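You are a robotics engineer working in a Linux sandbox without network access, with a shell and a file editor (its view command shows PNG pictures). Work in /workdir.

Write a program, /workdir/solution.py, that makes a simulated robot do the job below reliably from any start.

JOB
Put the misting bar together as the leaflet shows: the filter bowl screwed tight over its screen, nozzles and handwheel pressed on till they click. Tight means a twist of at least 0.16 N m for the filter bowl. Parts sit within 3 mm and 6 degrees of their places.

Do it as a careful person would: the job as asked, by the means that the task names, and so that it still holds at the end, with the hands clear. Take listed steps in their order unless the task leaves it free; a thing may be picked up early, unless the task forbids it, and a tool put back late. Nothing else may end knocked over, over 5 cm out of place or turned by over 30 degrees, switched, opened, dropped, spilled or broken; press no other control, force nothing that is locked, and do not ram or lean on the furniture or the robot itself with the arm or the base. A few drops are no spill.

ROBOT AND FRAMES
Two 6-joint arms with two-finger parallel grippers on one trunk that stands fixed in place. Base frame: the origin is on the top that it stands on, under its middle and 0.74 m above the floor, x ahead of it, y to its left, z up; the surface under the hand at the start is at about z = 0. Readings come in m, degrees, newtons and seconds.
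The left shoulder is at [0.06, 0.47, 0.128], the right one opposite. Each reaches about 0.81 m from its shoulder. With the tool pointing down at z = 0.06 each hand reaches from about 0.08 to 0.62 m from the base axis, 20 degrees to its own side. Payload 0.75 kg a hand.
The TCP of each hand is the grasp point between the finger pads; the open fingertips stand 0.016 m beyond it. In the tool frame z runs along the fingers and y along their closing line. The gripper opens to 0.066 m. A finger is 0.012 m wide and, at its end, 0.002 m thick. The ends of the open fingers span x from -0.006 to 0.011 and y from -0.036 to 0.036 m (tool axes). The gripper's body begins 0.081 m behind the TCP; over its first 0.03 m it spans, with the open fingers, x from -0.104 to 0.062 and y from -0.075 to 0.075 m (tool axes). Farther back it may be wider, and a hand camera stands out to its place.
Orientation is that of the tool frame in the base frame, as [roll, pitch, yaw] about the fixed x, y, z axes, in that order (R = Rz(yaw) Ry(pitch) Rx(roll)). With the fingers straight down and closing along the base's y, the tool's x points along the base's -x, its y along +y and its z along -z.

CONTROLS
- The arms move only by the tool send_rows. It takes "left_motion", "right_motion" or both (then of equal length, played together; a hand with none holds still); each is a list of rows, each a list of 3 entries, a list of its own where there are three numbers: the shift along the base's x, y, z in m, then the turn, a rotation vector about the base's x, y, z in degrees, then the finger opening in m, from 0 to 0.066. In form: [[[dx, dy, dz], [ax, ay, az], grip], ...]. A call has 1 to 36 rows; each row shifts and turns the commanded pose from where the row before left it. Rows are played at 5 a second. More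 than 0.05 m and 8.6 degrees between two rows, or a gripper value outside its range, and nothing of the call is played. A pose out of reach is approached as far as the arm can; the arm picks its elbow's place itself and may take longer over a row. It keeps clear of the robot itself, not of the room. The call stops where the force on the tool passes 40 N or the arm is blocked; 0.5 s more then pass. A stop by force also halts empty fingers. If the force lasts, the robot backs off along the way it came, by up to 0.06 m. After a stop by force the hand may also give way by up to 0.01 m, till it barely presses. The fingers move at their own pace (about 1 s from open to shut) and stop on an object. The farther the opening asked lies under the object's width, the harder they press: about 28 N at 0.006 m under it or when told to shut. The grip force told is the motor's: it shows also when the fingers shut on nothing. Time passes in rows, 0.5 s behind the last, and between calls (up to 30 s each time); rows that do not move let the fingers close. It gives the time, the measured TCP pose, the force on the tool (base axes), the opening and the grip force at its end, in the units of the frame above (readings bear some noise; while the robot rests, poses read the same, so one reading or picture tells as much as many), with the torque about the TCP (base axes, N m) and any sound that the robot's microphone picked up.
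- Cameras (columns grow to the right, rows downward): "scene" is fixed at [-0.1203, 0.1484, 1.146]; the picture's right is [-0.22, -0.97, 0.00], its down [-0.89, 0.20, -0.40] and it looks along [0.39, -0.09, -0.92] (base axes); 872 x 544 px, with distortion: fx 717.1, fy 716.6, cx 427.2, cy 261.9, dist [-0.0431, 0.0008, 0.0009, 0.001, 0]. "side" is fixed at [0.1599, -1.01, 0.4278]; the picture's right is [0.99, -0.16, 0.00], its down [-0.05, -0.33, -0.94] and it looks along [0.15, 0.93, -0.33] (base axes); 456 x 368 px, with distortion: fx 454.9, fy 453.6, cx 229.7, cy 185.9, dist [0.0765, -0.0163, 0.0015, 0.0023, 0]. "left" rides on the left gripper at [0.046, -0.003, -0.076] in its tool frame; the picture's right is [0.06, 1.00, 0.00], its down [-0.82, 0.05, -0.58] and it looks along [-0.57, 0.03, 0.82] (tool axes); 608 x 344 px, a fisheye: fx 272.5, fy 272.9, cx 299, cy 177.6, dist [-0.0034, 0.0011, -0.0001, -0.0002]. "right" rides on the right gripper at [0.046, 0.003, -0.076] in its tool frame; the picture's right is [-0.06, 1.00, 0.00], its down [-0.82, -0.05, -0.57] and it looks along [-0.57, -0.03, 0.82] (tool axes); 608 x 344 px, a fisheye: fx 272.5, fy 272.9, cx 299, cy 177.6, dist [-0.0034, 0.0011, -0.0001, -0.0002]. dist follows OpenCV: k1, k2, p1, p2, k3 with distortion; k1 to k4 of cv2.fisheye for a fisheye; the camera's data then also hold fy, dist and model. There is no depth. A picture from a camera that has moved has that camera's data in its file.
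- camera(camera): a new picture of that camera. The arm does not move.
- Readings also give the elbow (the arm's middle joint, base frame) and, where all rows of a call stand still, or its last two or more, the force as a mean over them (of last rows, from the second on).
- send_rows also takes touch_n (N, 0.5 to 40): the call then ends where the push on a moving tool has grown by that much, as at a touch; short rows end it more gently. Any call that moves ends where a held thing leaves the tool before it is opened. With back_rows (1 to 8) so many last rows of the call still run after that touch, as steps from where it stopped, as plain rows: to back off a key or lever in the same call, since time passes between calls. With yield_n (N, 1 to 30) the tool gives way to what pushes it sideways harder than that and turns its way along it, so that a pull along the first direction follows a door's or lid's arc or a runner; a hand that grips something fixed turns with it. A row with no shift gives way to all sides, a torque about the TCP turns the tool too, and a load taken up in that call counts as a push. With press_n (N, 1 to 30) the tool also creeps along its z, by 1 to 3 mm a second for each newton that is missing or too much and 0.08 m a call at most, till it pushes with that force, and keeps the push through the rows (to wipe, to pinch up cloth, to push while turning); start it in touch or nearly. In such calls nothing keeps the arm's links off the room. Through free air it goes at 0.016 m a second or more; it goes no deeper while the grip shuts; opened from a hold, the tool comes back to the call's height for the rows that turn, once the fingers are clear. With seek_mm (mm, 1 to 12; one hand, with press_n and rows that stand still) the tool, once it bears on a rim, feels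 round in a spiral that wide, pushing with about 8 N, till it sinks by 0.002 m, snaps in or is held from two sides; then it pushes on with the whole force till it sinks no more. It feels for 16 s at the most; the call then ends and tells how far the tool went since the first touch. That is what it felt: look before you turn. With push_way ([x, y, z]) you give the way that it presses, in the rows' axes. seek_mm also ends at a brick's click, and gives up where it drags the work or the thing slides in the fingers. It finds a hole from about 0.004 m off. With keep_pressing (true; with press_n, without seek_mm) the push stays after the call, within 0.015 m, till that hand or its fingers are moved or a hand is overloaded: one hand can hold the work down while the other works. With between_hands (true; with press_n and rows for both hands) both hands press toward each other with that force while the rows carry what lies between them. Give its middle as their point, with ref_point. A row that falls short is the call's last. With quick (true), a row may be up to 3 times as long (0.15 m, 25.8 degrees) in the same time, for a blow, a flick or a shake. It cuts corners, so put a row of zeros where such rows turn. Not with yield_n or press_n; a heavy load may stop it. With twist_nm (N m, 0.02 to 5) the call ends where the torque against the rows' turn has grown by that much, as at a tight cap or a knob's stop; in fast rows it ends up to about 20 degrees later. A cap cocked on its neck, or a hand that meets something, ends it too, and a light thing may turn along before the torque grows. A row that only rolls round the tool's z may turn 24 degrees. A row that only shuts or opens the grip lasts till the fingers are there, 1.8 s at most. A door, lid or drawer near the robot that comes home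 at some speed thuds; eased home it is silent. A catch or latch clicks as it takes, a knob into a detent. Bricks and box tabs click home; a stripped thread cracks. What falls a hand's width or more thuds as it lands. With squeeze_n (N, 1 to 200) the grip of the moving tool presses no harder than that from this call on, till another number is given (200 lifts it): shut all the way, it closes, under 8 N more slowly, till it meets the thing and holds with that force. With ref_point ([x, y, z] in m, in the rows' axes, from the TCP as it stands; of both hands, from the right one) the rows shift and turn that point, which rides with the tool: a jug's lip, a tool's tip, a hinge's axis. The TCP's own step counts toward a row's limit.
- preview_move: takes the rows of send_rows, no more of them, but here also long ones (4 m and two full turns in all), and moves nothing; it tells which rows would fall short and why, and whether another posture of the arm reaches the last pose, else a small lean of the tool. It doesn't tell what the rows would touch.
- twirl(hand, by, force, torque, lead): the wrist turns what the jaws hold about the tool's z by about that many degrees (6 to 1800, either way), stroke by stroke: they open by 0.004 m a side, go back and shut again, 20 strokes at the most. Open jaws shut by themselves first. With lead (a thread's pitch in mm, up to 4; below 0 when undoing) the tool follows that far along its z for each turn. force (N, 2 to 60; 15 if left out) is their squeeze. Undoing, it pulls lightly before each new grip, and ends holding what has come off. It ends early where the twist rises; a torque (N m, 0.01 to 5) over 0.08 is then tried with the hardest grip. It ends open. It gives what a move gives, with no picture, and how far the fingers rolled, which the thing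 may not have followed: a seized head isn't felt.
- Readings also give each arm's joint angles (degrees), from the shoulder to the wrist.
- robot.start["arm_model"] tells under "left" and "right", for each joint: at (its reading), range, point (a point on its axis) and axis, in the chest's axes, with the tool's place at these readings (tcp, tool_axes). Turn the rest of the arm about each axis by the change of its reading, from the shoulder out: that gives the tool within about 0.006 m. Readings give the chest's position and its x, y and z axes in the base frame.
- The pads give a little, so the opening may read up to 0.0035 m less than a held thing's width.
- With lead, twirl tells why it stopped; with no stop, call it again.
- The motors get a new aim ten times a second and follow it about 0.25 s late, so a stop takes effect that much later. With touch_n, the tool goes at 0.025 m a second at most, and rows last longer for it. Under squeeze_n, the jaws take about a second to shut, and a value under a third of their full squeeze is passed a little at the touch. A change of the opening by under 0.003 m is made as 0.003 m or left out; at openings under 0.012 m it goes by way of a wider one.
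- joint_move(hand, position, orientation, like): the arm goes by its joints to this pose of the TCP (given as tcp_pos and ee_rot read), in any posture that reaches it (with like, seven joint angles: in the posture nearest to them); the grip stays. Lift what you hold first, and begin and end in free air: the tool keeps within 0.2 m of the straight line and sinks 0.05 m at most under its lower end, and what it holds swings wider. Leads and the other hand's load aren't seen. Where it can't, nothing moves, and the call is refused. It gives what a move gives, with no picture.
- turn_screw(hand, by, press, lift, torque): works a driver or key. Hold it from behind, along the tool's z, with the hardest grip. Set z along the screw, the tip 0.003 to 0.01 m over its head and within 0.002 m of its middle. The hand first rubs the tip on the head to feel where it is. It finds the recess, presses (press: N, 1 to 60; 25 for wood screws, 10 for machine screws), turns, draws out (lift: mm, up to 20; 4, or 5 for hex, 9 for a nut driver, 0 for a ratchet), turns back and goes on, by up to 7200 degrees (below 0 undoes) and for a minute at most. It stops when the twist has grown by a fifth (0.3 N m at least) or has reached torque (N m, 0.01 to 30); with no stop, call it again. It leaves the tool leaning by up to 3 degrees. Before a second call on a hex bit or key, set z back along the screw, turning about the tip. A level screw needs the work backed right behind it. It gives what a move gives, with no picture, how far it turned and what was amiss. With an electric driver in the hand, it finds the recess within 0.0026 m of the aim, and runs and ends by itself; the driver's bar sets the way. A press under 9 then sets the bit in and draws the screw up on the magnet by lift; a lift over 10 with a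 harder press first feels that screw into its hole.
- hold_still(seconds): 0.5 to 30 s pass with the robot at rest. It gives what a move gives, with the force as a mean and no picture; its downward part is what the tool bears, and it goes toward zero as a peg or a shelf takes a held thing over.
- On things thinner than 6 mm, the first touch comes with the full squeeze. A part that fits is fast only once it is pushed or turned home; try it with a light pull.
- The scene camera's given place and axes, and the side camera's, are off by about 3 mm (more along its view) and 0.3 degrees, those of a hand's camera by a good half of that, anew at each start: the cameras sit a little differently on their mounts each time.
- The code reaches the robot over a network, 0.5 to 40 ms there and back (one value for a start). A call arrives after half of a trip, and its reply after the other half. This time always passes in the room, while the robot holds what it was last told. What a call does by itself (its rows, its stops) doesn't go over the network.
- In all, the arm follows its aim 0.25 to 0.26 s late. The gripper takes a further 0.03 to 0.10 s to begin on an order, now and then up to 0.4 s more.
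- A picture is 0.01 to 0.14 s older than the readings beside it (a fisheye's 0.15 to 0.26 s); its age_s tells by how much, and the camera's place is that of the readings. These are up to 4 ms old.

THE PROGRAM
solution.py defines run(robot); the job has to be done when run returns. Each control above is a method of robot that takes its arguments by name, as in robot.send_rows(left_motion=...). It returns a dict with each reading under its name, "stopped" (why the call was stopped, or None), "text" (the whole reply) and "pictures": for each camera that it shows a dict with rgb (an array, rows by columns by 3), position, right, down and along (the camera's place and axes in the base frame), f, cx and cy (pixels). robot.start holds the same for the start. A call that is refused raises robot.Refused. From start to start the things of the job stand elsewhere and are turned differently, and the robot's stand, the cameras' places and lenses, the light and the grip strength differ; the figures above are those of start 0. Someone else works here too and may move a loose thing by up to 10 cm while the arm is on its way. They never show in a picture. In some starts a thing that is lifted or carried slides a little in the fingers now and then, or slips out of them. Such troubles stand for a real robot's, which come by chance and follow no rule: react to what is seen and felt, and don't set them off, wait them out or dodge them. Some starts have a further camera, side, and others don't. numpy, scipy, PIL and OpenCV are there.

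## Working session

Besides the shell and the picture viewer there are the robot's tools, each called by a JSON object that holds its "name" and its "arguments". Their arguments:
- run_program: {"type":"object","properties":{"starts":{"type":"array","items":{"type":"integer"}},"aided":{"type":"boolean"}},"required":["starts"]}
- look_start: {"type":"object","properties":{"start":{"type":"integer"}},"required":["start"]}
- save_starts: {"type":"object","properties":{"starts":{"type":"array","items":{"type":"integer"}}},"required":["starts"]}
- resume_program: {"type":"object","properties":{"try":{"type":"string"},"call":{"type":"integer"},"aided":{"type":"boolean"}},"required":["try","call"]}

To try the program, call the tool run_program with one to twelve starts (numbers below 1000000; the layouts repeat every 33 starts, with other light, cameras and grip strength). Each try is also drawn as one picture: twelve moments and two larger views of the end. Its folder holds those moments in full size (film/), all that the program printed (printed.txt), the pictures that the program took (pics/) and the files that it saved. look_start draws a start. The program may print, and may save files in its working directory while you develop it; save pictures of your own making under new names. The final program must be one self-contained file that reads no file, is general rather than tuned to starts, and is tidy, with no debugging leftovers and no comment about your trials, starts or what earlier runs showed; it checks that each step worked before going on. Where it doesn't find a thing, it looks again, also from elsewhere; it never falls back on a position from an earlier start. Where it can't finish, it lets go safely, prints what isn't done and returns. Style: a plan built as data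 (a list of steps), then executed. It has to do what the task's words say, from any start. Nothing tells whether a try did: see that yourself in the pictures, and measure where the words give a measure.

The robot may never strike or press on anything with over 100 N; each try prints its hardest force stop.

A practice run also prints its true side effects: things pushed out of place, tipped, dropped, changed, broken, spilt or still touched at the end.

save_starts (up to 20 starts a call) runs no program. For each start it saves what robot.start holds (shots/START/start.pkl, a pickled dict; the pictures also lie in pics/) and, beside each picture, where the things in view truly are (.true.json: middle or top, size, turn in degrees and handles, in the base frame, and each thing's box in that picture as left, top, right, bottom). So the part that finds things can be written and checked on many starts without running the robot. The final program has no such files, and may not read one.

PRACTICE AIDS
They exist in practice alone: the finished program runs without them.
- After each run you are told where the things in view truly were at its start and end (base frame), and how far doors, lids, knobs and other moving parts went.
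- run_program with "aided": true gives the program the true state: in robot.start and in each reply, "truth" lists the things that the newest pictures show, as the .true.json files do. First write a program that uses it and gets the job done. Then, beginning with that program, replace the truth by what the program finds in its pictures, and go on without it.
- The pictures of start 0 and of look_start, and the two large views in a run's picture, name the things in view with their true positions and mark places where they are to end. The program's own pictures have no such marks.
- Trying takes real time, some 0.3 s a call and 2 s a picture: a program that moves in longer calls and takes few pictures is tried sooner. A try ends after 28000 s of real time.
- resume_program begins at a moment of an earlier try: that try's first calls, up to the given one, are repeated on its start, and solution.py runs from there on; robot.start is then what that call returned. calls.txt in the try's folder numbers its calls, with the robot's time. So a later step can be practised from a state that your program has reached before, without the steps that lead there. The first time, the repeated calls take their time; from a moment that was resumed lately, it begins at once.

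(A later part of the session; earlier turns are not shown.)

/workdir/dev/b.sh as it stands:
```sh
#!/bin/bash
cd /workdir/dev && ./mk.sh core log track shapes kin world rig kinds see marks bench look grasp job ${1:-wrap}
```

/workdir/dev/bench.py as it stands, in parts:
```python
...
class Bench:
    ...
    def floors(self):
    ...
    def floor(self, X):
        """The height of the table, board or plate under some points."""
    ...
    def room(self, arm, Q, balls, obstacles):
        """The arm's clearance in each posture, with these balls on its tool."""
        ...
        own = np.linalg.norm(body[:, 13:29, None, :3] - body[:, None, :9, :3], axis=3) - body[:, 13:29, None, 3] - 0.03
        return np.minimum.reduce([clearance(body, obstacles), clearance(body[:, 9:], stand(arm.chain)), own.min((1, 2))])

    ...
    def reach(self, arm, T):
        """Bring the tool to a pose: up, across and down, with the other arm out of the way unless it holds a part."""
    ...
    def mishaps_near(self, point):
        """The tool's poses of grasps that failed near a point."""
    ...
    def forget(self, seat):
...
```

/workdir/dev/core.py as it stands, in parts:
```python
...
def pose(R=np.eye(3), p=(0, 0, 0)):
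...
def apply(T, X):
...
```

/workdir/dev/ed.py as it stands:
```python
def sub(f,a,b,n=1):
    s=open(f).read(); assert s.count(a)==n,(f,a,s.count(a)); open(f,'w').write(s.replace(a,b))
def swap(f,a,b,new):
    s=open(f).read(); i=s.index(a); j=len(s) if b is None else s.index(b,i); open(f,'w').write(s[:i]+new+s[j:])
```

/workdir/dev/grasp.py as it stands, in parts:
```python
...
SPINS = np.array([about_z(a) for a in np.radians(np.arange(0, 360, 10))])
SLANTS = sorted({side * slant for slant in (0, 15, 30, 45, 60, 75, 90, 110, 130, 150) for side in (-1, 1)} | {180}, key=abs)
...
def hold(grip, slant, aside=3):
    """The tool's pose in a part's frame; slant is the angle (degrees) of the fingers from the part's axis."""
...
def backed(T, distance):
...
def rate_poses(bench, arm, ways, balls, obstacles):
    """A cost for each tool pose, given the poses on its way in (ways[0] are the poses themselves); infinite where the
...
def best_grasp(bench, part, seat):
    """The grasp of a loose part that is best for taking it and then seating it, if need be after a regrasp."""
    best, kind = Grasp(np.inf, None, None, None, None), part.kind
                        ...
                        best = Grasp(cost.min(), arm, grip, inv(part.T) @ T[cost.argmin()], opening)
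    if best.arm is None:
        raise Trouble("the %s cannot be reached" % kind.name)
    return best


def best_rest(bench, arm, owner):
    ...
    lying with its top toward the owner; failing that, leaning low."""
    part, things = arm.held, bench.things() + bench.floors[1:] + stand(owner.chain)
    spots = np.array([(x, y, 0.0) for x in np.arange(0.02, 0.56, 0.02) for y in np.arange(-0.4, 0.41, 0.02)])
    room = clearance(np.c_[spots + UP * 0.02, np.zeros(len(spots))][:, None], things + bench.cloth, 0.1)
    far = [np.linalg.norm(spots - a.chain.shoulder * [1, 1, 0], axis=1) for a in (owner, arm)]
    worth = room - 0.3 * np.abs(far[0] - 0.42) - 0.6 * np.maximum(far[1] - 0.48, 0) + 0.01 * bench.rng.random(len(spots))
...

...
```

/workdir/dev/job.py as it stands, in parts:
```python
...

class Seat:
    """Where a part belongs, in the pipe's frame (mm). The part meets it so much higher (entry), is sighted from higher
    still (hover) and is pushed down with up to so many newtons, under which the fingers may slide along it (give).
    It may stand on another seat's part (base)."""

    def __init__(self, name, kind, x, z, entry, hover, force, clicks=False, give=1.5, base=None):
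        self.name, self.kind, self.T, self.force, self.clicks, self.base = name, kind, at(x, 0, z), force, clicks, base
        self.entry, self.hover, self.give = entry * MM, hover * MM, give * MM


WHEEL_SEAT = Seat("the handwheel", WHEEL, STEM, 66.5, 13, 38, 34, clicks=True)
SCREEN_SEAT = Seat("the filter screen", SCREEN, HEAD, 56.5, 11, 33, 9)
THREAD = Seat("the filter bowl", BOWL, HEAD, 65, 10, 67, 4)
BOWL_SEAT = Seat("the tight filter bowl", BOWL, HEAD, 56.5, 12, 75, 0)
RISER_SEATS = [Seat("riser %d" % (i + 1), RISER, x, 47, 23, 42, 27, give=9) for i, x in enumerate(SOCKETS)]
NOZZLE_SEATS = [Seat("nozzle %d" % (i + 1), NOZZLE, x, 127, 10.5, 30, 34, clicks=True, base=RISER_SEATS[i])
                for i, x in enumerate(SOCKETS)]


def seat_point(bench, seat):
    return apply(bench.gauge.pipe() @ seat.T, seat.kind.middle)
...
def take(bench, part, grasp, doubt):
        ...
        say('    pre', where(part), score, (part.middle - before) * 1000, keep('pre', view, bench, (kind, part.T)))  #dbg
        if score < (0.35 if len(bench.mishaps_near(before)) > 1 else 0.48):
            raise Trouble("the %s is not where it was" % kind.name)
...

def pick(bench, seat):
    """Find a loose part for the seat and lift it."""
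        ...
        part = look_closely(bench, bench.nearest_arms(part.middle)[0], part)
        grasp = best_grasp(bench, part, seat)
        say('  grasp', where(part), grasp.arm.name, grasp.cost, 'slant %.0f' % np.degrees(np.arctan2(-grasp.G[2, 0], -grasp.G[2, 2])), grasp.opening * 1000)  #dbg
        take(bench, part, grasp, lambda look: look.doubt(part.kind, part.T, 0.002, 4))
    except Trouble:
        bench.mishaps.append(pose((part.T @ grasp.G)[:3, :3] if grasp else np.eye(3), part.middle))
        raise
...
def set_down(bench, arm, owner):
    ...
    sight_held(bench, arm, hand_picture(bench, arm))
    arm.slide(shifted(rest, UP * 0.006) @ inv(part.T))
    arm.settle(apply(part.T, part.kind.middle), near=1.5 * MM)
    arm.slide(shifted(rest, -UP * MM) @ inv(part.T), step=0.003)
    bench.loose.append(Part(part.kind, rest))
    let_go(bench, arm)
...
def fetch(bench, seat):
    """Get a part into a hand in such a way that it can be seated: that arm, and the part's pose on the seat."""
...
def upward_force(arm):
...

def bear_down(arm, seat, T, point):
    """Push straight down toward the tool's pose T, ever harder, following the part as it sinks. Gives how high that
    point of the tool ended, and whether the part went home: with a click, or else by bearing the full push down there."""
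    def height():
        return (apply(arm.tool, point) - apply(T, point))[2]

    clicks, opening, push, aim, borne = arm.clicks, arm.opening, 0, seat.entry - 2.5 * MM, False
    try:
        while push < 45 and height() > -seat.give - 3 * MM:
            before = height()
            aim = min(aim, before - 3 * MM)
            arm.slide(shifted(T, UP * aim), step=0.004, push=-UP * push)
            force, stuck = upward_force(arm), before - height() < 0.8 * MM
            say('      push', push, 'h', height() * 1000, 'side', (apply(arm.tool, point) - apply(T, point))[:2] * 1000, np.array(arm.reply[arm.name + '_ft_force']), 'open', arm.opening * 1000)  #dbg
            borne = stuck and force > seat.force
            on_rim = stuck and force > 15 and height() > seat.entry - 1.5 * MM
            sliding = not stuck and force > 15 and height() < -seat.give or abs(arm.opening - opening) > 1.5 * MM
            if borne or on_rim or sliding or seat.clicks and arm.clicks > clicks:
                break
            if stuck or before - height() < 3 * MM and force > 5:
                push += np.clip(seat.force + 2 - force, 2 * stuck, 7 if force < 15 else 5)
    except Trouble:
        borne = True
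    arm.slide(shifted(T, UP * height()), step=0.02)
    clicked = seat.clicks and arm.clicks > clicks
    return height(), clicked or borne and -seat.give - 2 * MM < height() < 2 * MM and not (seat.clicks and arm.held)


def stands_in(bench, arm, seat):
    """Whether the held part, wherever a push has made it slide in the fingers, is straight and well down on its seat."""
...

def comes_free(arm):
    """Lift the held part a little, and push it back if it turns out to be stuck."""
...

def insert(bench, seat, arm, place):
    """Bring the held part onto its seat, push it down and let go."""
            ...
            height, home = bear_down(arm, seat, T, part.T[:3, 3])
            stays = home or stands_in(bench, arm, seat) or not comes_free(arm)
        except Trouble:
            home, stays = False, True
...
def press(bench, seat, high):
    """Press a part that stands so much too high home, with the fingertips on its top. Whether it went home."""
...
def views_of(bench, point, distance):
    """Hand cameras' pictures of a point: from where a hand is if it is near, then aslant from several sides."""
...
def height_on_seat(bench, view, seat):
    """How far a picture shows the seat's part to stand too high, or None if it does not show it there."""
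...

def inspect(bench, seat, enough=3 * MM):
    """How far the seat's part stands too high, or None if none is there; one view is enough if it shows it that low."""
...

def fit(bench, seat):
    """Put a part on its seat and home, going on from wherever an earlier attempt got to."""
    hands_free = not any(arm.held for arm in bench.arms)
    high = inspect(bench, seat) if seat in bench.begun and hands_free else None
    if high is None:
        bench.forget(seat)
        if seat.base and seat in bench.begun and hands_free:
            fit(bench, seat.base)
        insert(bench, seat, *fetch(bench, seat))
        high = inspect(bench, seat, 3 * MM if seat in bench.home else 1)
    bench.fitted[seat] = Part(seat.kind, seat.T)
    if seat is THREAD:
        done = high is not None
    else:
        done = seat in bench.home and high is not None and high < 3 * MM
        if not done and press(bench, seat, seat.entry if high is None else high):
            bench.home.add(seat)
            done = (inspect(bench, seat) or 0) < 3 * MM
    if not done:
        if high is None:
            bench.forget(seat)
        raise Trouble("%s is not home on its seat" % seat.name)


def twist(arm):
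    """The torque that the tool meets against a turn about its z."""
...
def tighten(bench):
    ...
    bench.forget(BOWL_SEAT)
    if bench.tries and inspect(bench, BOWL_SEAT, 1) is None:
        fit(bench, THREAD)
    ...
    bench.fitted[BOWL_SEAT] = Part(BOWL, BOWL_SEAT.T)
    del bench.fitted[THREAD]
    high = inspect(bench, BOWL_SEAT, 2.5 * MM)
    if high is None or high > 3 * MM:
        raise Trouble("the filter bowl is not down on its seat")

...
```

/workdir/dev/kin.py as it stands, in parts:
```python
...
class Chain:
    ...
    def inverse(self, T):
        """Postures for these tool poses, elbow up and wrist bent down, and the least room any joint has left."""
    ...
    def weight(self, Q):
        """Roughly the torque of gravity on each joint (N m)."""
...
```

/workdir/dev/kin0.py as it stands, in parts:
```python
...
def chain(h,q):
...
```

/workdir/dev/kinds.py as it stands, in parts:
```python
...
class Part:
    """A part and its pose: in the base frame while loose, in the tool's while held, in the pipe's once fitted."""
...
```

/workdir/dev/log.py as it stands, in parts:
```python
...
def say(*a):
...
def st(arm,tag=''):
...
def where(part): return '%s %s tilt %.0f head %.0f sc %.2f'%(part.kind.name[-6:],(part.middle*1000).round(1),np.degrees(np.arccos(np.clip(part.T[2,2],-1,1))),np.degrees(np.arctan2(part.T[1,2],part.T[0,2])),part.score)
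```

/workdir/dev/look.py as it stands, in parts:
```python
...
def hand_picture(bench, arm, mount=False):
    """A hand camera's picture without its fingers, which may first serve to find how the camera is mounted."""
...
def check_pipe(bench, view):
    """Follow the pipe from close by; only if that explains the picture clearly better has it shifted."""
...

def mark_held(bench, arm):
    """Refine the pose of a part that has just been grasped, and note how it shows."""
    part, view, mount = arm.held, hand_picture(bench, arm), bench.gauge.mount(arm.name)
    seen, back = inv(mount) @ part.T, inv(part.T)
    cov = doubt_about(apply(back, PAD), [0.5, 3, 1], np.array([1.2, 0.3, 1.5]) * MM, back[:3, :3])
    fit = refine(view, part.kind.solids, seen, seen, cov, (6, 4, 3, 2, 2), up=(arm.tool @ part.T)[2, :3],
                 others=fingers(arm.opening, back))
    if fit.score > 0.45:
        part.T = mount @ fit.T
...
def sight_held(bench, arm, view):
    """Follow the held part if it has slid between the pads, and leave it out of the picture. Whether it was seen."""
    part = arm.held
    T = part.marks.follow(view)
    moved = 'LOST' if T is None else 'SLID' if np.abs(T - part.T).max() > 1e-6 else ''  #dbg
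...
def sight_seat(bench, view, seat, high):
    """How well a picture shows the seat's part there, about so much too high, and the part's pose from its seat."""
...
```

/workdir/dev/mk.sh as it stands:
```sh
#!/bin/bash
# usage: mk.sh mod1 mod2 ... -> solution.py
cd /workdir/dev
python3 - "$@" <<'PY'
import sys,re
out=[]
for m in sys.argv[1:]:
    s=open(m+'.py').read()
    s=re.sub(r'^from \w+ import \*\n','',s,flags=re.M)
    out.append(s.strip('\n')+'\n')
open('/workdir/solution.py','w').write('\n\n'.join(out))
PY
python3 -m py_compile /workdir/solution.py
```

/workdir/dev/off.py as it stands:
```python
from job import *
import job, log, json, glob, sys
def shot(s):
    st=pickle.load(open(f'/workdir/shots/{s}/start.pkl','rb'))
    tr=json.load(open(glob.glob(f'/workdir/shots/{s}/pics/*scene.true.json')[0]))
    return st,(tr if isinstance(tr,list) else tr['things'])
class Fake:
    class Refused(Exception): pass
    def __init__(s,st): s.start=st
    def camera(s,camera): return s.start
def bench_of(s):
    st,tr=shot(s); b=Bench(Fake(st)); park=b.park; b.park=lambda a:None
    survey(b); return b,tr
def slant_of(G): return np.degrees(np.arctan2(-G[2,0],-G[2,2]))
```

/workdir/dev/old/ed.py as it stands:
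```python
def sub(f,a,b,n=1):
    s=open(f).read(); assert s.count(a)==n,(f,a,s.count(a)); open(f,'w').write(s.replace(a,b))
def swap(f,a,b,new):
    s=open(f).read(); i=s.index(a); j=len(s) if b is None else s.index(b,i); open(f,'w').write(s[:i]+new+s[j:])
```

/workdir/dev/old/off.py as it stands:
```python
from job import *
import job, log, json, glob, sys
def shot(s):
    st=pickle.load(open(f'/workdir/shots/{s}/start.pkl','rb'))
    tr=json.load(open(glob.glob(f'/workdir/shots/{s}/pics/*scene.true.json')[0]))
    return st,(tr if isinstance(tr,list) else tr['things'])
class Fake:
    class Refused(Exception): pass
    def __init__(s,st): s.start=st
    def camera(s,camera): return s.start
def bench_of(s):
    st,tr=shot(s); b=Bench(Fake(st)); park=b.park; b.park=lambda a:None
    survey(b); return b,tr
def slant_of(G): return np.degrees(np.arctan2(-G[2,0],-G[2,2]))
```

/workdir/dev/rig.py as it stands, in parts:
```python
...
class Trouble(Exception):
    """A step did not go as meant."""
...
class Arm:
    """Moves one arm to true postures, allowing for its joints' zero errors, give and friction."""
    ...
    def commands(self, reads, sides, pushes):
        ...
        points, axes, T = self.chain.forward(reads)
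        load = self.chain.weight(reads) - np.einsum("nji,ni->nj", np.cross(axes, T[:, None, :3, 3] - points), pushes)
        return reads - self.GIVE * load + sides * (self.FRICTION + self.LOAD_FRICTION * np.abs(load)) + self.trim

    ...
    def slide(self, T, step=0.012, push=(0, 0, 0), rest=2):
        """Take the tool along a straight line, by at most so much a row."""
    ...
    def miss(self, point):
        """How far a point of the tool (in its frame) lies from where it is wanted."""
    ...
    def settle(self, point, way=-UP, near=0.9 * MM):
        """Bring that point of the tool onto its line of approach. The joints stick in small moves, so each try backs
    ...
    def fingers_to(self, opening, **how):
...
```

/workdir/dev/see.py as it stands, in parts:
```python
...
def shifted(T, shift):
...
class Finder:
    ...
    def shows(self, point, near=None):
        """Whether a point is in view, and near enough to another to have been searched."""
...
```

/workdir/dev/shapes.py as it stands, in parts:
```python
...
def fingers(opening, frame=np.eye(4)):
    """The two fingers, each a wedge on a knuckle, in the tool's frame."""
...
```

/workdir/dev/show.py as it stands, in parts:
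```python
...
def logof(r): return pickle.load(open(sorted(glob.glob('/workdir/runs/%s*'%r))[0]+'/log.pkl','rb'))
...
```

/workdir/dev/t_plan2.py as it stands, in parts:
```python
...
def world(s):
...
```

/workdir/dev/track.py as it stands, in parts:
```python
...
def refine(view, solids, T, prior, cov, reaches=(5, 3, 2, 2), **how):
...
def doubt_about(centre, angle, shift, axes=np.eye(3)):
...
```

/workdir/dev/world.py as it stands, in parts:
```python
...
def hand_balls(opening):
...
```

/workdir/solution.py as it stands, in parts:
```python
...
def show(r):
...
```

```bash
cd /workdir/dev && grep -n "ROBOT_POST = \|def find_boards" look.py && python3 - <<'E'
from ed import *
sub('rig.py',"""        load = self.chain.weight(reads) - np.einsum("nji,ni->nj", np.cross(axes, T[:, None, :3, 3] - points), pushes)
""","""        effort = np.einsum("nji,ni->nj", np.cross(axes, T[:, None, :3, 3] - points), pushes)
        load, sides = self.chain.weight(reads) - effort, sides * (sides * effort > -1)
""")
sub('bench.py',"clearance(body[:, 9:], stand(arm.chain)), own.min((1, 2))])","clearance(body[:, 9:], stand(arm.chain), 0.04) - 6 * MM,\n                                  own.min((1, 2))])")
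swap('look.py',"def mark_held","    if fit.score > 0.45:",'''def mark_held(bench, arm):
    """Refine the pose of a part that has just been grasped, more boldly if the grasp was jostled, and note how it shows."""
    part, view, mount = arm.held, hand_picture(bench, arm), bench.gauge.mount(arm.name)
    seen, back, bold = inv(mount) @ part.T, inv(part.T), 1 + (np.linalg.norm(arm.miss(PAD)) > 3 * MM)
    cov = doubt_about(apply(back, PAD), [0.5, 1.5 * bold, 1], np.array([0.7 * bold, 0.3, 0.7 * bold]) * MM, back[:3, :3])
    fit = refine(view, part.kind.solids, seen, seen, cov, (3 * bold, 2 * bold, 2, 2), up=(arm.tool @ part.T)[2, :3],
                 others=fingers(arm.opening, back))
''')
sub('job.py',"(0.35 if len(bench.mishaps_near(before)) > 1 else 0.48)","max(0.47 - 0.06 * len(bench.mishaps_near(before)), 0.33)")
swap('job.py',"def bear_down","def stands_in",'''def bear_down(arm, seat, T, point):
    """Push straight down toward the tool's pose T, ever harder, following the part as it sinks. Gives how high that
    point of the tool ended, and whether the part went home: with a click, or else by bearing the full push down there."""
    def height():
        return (apply(arm.tool, point) - apply(T, point))[2]

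    clicks, opening, push, aim, borne = arm.clicks, arm.opening, 0, seat.entry - 2.5 * MM, False
    try:
        while push < 52 and height() > -seat.give - 3 * MM:
            before = height()
            aim = min(aim, before - 3 * MM)
            arm.slide(shifted(T, UP * aim), step=0.004, push=-UP * push)
            force, stuck = upward_force(arm), before - height() < 0.8 * MM
            say('      push', push, 'h', height() * 1000, 'side', (apply(arm.tool, point) - apply(T, point))[:2] * 1000, np.array(arm.reply[arm.name + '_ft_force']), 'open', arm.opening * 1000)  #dbg
            borne = stuck and max(force, push - 12) > seat.force
            on_rim = stuck and force > seat.rim and height() > seat.entry - 0.5 * MM
            shifting = abs(arm.opening - opening) > 1.5 * MM or not stuck and force > 15 and height() < -seat.give
            if borne or arm.held and (on_rim or shifting) or seat.clicks and arm.clicks > clicks:
                break
            if stuck or before - height() < 3 * MM and force > 5:
                push += np.clip(seat.force + 2 - force, 2 * stuck, 7 if force < 15 else 5)
    except Trouble:
        borne = True
    low, clicked = height(), seat.clicks and arm.clicks > clicks
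    arm.slide(shifted(T, UP * low), step=0.02)
    return low, clicked or borne and -seat.give - 2 * MM < low < 2.5 * MM and not (seat.clicks and arm.held)


''')
swap('job.py',"class Seat:","def seat_point",'''class Seat:
    """Where a part belongs, in the pipe's frame (mm). The part meets it so much higher (entry) and is sighted from
    higher still (hover). It is pushed down with up to so many newtons (force), or fewer while it is on the rim, and
    the fingers may then slide along it (give). It may stand on another seat's part (base)."""

    def __init__(self, name, kind, x, z, entry, hover, force, rim=15, give=1.5, clicks=False, base=None):
        self.name, self.kind, self.T, self.clicks, self.base = name, kind, at(x, 0, z), clicks, base
        self.entry, self.hover, self.give, self.force, self.rim = entry * MM, hover * MM, give * MM, force, rim


WHEEL_SEAT = Seat("the handwheel", WHEEL, STEM, 66.5, 12, 38, 34, clicks=True)
SCREEN_SEAT = Seat("the filter screen", SCREEN, HEAD, 56.5, 11, 33, 9)
THREAD = Seat("the filter bowl", BOWL, HEAD, 65, 10, 67, 4)
BOWL_SEAT = Seat("the tight filter bowl", BOWL, HEAD, 56.5, 12, 75, 0)
RISER_SEATS = [Seat("riser %d" % (i + 1), RISER, x, 47, 23, 42, 27, give=9) for i, x in enumerate(SOCKETS)]
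NOZZLE_SEATS = [Seat("nozzle %d" % (i + 1), NOZZLE, x, 127, 10.5, 30, 34, rim=9, clicks=True, base=RISER_SEATS[i])
                for i, x in enumerate(SOCKETS)]


''')
swap('job.py',"def comes_free","def insert",'''def comes_free(bench, arm, seat):
    """Lift the held part a little, and push it back if it turns out to be stuck or to take its base along."""
    T = arm.target
    for lift in (3, 6, 9, 12):
        arm.slide(shifted(T, UP * lift * MM))
        st(arm, 'lift %d' % lift)  #dbg
        if upward_force(arm) < -7:
            break
    else:
        if seat.base is None:
            return True
        view = hand_picture(bench, arm)
        down, raised = (sight_seat(bench, view, seat.base, high) for high in (0, 12 * MM))
        if down[0] > raised[0] and down[1][2, 3] < 5 * MM:
            return True
    arm.slide(T, push=-UP * 12)
    arm.slide(T)
    return False


''')
sub('job.py',"""            stays = home or stands_in(bench, arm, seat) or not comes_free(arm)
""","""            entered = home or height < seat.entry - 0.5 * MM
            stays = entered and (home or stands_in(bench, arm, seat) or not comes_free(bench, arm, seat))
""")
swap('job.py',"def fit(bench","def twist",'''def fit(bench, seat):
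    """Put a part on its seat and home, going on from wherever an earlier attempt got to."""
    hands_free = not any(arm.held for arm in bench.arms)
    high = inspect(bench, seat) if seat in bench.begun and hands_free else None
    if high is None:
        bench.forget(seat)
        if seat.base and seat in bench.begun and hands_free:
            fit(bench, seat.base)
        insert(bench, seat, *fetch(bench, seat))
        high = inspect(bench, seat)
    bench.fitted[seat] = Part(seat.kind, seat.T)
    if not is_home(bench, seat, high) and seat is not THREAD:
        if press(bench, seat, seat.entry if high is None else high):
            bench.home.add(seat)
        high = inspect(bench, seat)
    if not is_home(bench, seat, high):
        if high is None:
            bench.forget(seat)
        raise Trouble("%s is not home on its seat" % seat.name)


''')
swap('job.py',"def inspect","def fit(bench",'''def is_home(bench, seat, high):
    """Whether a part that shows so much too high is home. One that clicks must also have been felt to go home."""
    if high is None:
        return False
    return seat is THREAD or high < 3 * MM and seat in bench.home or high < 1.5 * MM and not seat.clicks


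def inspect(bench, seat):
    """How far the seat's part stands too high, or None if none is there. Unless it is home, a second view is taken."""
    heights = []
    for view in views_of(bench, seat_point(bench, seat), 0.06 + 0.5 * seat.kind.length):
        check_pipe(bench, view)
        heights += [high for high in [height_on_seat(bench, view, seat)] if high is not None]
        if len(heights) > 1 or heights and is_home(bench, seat, heights[0]):
            break
    return min(heights) if heights else None


''')
sub('job.py',"inspect(bench, BOWL_SEAT, 1) is None","inspect(bench, BOWL_SEAT) is None")
sub('job.py',"""    del bench.fitted[THREAD]
    high = inspect(bench, BOWL_SEAT, 2.5 * MM)
    if high is None or high > 3 * MM:
""","""    bench.home.add(BOWL_SEAT)
    del bench.fitted[THREAD]
    if not is_home(bench, BOWL_SEAT, inspect(bench, BOWL_SEAT)):
""")
sub('job.py',"""    arm.slide(shifted(rest, UP * 0.006) @ inv(part.T))
    arm.settle(apply(part.T, part.kind.middle), near=1.5 * MM)
    arm.slide(shifted(rest, -UP * MM) @ inv(part.T), step=0.003)
""","""    arm.slide(shifted(rest, UP * 0.011) @ inv(part.T))
    arm.settle(apply(part.T, part.kind.middle), near=1.5 * MM)
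    for height in (7, 3, -1):
        if upward_force(arm) < 6:
            arm.slide(shifted(rest, UP * height * MM) @ inv(part.T), step=0.003)
""")
sub('job.py',"""        grasp = best_grasp(bench, part, seat)
""","""        grasp = best_grasp(bench, part, seat)
        if grasp is None:
            draw_out(bench, part)
            raise Trouble("the %s lay where it could not be grasped" % part.kind.name)
""")
sub('job.py','''def pick(bench, seat):''','''def draw_out(bench, part):
    """Pinch a part whichever way there is room for the hand, and draw it toward the open."""
    arm, T, way, opening = best_pinch(bench, part)
    say('  draw out', arm.name, way, T[:3, 2])  #dbg
    bench.reach(arm, backed(T, 0.05))
    arm.fingers_to(opening)
    arm.slide(T, step=0.006)
    arm.fingers_to(0, squeeze_n=12)
    for shift in (UP * 0.012, UP * 0.012 + way, UP * 2 * MM + way):
        arm.slide(shifted(T, shift), step=0.006)
    arm.fingers_to(opening)
    arm.slide(backed(arm.target, 0.05))


def pick(bench, seat):''')
sub('grasp.py','''if need be after a regrasp."""''','''if need be after a regrasp; or None."""''')
sub('grasp.py','''    if best.arm is None:
        raise Trouble("the %s cannot be reached" % kind.name)
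    return best
''','''    return best if best.arm else None


def open_spots(bench, spots, but=None):
    """How much room there is round each of some points of the table."""
    things = bench.things(but) + bench.floors[1:] + bench.cloth + [thing for arm in bench.arms for thing in stand(arm.chain)]
    return clearance(np.c_[spots + UP * 0.02, np.zeros(len(spots))][:, None], things, 0.1)


def best_pinch(bench, part):
    """An arm, its pose and its opening to pinch a part from any side, and the way to an opener place."""
    foot, opening = part.middle * [1, 1, 0], min(2 * part.kind.reach + 6 * MM, Arm.WIDEST)
    ways = np.vstack([SPINS[::3, :3, 0] * length for length in (0.04, 0.07)])
    worth = open_spots(bench, foot + ways, part) - 0.2 * np.linalg.norm(foot + ways - [0.3, 0, 0], axis=1)
    ways[:, 2] = bench.floor(foot + ways) - bench.floor(foot[None])
    grips = [hold(Grip(-3, 0, ()), slant) for slant in SLANTS if abs(slant) <= 60]
    T, options = np.vstack([pose(p=part.middle) @ SPINS @ G for G in grips]), []
    T = np.vstack([shifted(T, UP * lift * MM) for lift in (0, 3, 6)])
    for arm in bench.arms:
        obstacles = bench.obstacles(arm, part, parked=True)
        for i in np.argsort(-worth)[:4]:
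            poses = [T, backed(T, 0.025), backed(T, 0.05), shifted(T, UP * 0.012 + ways[i] / 2), shifted(T, ways[i])]
            cost = rate_poses(bench, arm, poses, hand_balls(opening), obstacles) + 150 * T[:, 2, 3] - 30 * worth[i]
            options.append((cost.min(), arm, T[cost.argmin()], ways[i], opening))
    cost, *pinch = min(options, key=lambda option: option[0])
    if not np.isfinite(cost):
        raise Trouble("the %s cannot be reached" % part.kind.name)
    return pinch
''')
sub('grasp.py','''    part, things = arm.held, bench.things() + bench.floors[1:] + stand(owner.chain)
''','''    part = arm.held
''')
sub('grasp.py','''    room = clearance(np.c_[spots + UP * 0.02, np.zeros(len(spots))][:, None], things + bench.cloth, 0.1)
''','''    room = open_spots(bench, spots)
''')
E
export OMP_NUM_THREADS=1 OPENBLAS_NUM_THREADS=1; ./b.sh && cat > t_pinch.py <<'E'
from t_plan2 import *
from show import logof
b=world(1); d=logof('022_start34')[91]
P=[T for n,T in d['things'] if 'nozzle' in n and abs(T[0,3]-.48)<.02][0]
b.boards=d['boards']; b.loose=[Part(NOZZLE,P)]; p=b.loose[0]
t0=time.time(); print(best_grasp(b,p,NOZZLE_SEATS[3]),time.time()-t0)
arm,T,way,op=best_pinch(b,p); print(arm.name,p.middle*1000,apply(T,PAD)*1000,T[:3,2],T[:3,1],way*1000,op,time.time()-t0)
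E
python3 t_pinch.py
```

```text
3:ROBOT_POST = [Lathe(plain(BLACK, (0, 0), (64, 0), (64, 30), (0, 30))),
146:def find_boards(bench, view):
None 0.34218478202819824Traceback (most recent call last):
  File "/workdir/dev/t_pinch.py", line 7, in <module>
    arm,T,way,op=best_pinch(b,p); print(arm.name,p.middle*1000,apply(T,PAD)*1000,T[:3,2],T[:3,1],way*1000,op,time.time()-t0)
                 ~~~~~~~~~~^^^^^
  File "/workdir/dev/grasp.py", line 103, in best_pinch
    raise Trouble("the %s cannot be reached" % part.kind.name)
rig.Trouble: the nozzle cannot be reached
```

```bash
cd /workdir/dev && export OMP_NUM_THREADS=1 OPENBLAS_NUM_THREADS=1; cat > t_pinch2.py <<'E'
from t_plan2 import *
from show import logof
b=world(1); d=logof('022_start34')[91]
P=[T for n,T in d['things'] if 'nozzle' in n and abs(T[0,3]-.48)<.02][0]
b.boards=d['boards']; b.loose=[Part(NOZZLE,P)]; p=b.loose[0]
print('in leaflet frame',apply(inv(b.leaflet),apply(P,[[0,0,0],[0,0,.03]]))*1000)
arm=b.arms[1]; obs=b.obstacles(arm,p,True); leaf=b.things(p)[3]
print(2*NOZZLE.reach)
for op in (.042,.034,.028):
 for sl in (0,15,30,45,60,-15,-30,-45,-60):
    T=pose(p=p.middle)@SPINS@hold(Grip(-3,0,()),sl); Q,slack=arm.chain.inverse(T)
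    B=carried(T,hand_balls(op)); c=clearance(B,[leaf]); f=clearance(B,b.floors); room=b.room(arm,Q,hand_balls(op),obs)
    k=np.argmax(np.where(slack>.04,room,-1)); print(op,sl,'leaf %.1f floor %.1f room %.1f slack %.2f'%(c[k]*1e3,f[k]*1e3,room[k]*1e3,slack[k]),T[k,:3,2],T[k,:3,1],'best leaf %.1f'%(c.max()*1e3))
E
python3 t_pinch2.py
```

```text
in leaflet frame [[ -80.73 -207.22   10.07]
 [ -62.86 -231.32   10.38]]
0.03594495792180038
0.042 0 leaf -12.3 floor 0.4 room -12.3 slack 0.60 [ 0.  0. -1.] [ 0.94 -0.34  0.  ] best leaf -12.3
0.042 15 leaf -8.4 floor -0.7 room -8.4 slack 0.70 [ 0.09  0.24 -0.97] [-0.94  0.34  0.  ] best leaf -8.4
0.042 30 leaf -2.5 floor -1.4 room -2.5 slack 0.68 [ 0.    0.5  -0.87] [-1.  0.  0.] best leaf -2.5
0.042 45 leaf -2.9 floor -1.6 room -2.9 slack 0.65 [ 0.    0.71 -0.71] [-1.  0.  0.] best leaf -2.9
0.042 60 leaf -2.7 floor -5.0 room -2.7 slack 0.58 [ 0.    0.87 -0.5 ] [-1.  0.  0.] best leaf -2.7
0.042 -15 leaf -5.8 floor -0.6 room -5.8 slack 0.69 [ 0.04  0.25 -0.97] [ 0.98 -0.17  0.  ] best leaf -5.8
0.042 -30 leaf -2.7 floor -1.3 room -2.7 slack 0.68 [ 0.    0.5  -0.87] [ 1. -0.  0.] best leaf -2.7
0.042 -45 leaf -3.0 floor -6.7 room -3.0 slack 0.65 [ 0.    0.71 -0.71] [ 1. -0.  0.] best leaf -3.0
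0.042 -60 leaf -2.8 floor -46.4 room -2.8 slack 0.56 [ 0.    0.87 -0.5 ] [ 1. -0.  0.] best leaf -2.8
0.034 0 leaf -12.3 floor 0.4 room -12.3 slack 0.60 [ 0.  0. -1.] [ 0.94 -0.34  0.  ] best leaf -12.3
0.034 15 leaf -7.9 floor -0.7 room -7.9 slack 0.70 [ 0.09  0.24 -0.97] [-0.94  0.34  0.  ] best leaf -7.9
0.034 30 leaf -2.4 floor -1.4 room -2.4 slack 0.68 [ 0.    0.5  -0.87] [-1.  0.  0.] best leaf -2.4
0.034 45 leaf -2.8 floor -1.6 room -2.8 slack 0.65 [ 0.    0.71 -0.71] [-1.  0.  0.] best leaf -2.8
0.034 60 leaf -2.6 floor -5.0 room -2.6 slack 0.58 [ 0.    0.87 -0.5 ] [-1.  0.  0.] best leaf -2.6
0.034 -15 leaf -5.4 floor -0.6 room -5.4 slack 0.69 [ 0.04  0.25 -0.97] [ 0.98 -0.17  0.  ] best leaf -5.4
0.034 -30 leaf -2.6 floor -1.3 room -2.6 slack 0.68 [ 0.    0.5  -0.87] [ 1. -0.  0.] best leaf -2.6
0.034 -45 leaf -2.9 floor -6.7 room -2.9 slack 0.65 [ 0.    0.71 -0.71] [ 1. -0.  0.] best leaf -2.9
0.034 -60 leaf -2.7 floor -46.4 room -2.7 slack 0.56 [ 0.    0.87 -0.5 ] [ 1. -0.  0.] best leaf -2.7
0.028 0 leaf -12.3 floor 0.4 room -12.3 slack 0.60 [ 0.  0. -1.] [ 0.94 -0.34  0.  ] best leaf -12.3
0.028 15 leaf -8.2 floor -0.7 room -8.2 slack 0.70 [ 0.09  0.24 -0.97] [-0.94  0.34  0.  ] best leaf -8.2
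0.028 30 leaf -2.4 floor -1.4 room -2.4 slack 0.68 [ 0.    0.5  -0.87] [-1.  0.  0.] best leaf -2.4
0.028 45 leaf -2.7 floor -1.6 room -2.7 slack 0.65 [ 0.    0.71 -0.71] [-1.  0.  0.] best leaf -2.7
0.028 60 leaf -2.6 floor -5.0 room -2.6 slack 0.58 [ 0.    0.87 -0.5 ] [-1.  0.  0.] best leaf -2.6
0.028 -15 leaf -4.8 floor -0.6 room -4.8 slack 0.69 [ 0.04  0.25 -0.97] [ 0.98 -0.17  0.  ] best leaf -4.8
0.028 -30 leaf -2.5 floor -1.3 room -2.5 slack 0.68 [ 0.    0.5  -0.87] [ 1. -0.  0.] best leaf -2.5
0.028 -45 leaf -2.9 floor -6.7 room -2.9 slack 0.65 [ 0.    0.71 -0.71] [ 1. -0.  0.] best leaf -2.9
0.028 -60 leaf -2.7 floor -46.4 room -2.7 slack 0.56 [ 0.    0.87 -0.5 ] [ 1. -0.  0.] best leaf -2.7
```

```bash
cd /workdir/dev && export OMP_NUM_THREADS=1 OPENBLAS_NUM_THREADS=1; python3 - <<'E'
from ed import *
swap('grasp.py',"    grips = [hold(Grip(-3","    for arm in bench.arms:\n        obstacles = bench.obstacles(arm, part, parked=True)\n        for i in",'''    grips = np.vstack([SPINS[::2] @ hold(Grip(0, 0, ()), slant) for slant in SLANTS if abs(slant) <= 45])
    shifts = np.array([part.T[:3, 2] * along + UP * up for along in (0, -8, 8) for up in (-3, 0, 4)]) * MM
    T, options = np.vstack([shifted(grips, part.middle + shift) for shift in shifts]), []
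    unsure = np.repeat(150 * np.linalg.norm(shifts + UP * 3 * MM, axis=1), len(grips))
''')
sub('grasp.py',"+ 150 * T[:, 2, 3] - 30","+ unsure - 30")
E
python3 t_pinch.py
```

```text
None 0.354996919631958
right [ 489.33 -212.62   10.22] [ 494.23 -218.94   10.31] [-0.09  0.49 -0.87] [0.98 0.17 0.  ] [ 35.   -60.62   0.  ] 0.04194495792180038 1.233032464981079
```

```bash
cd /workdir/dev && ./b.sh && wc -l ../solution.py
```

```text
2328 ../solution.py
```

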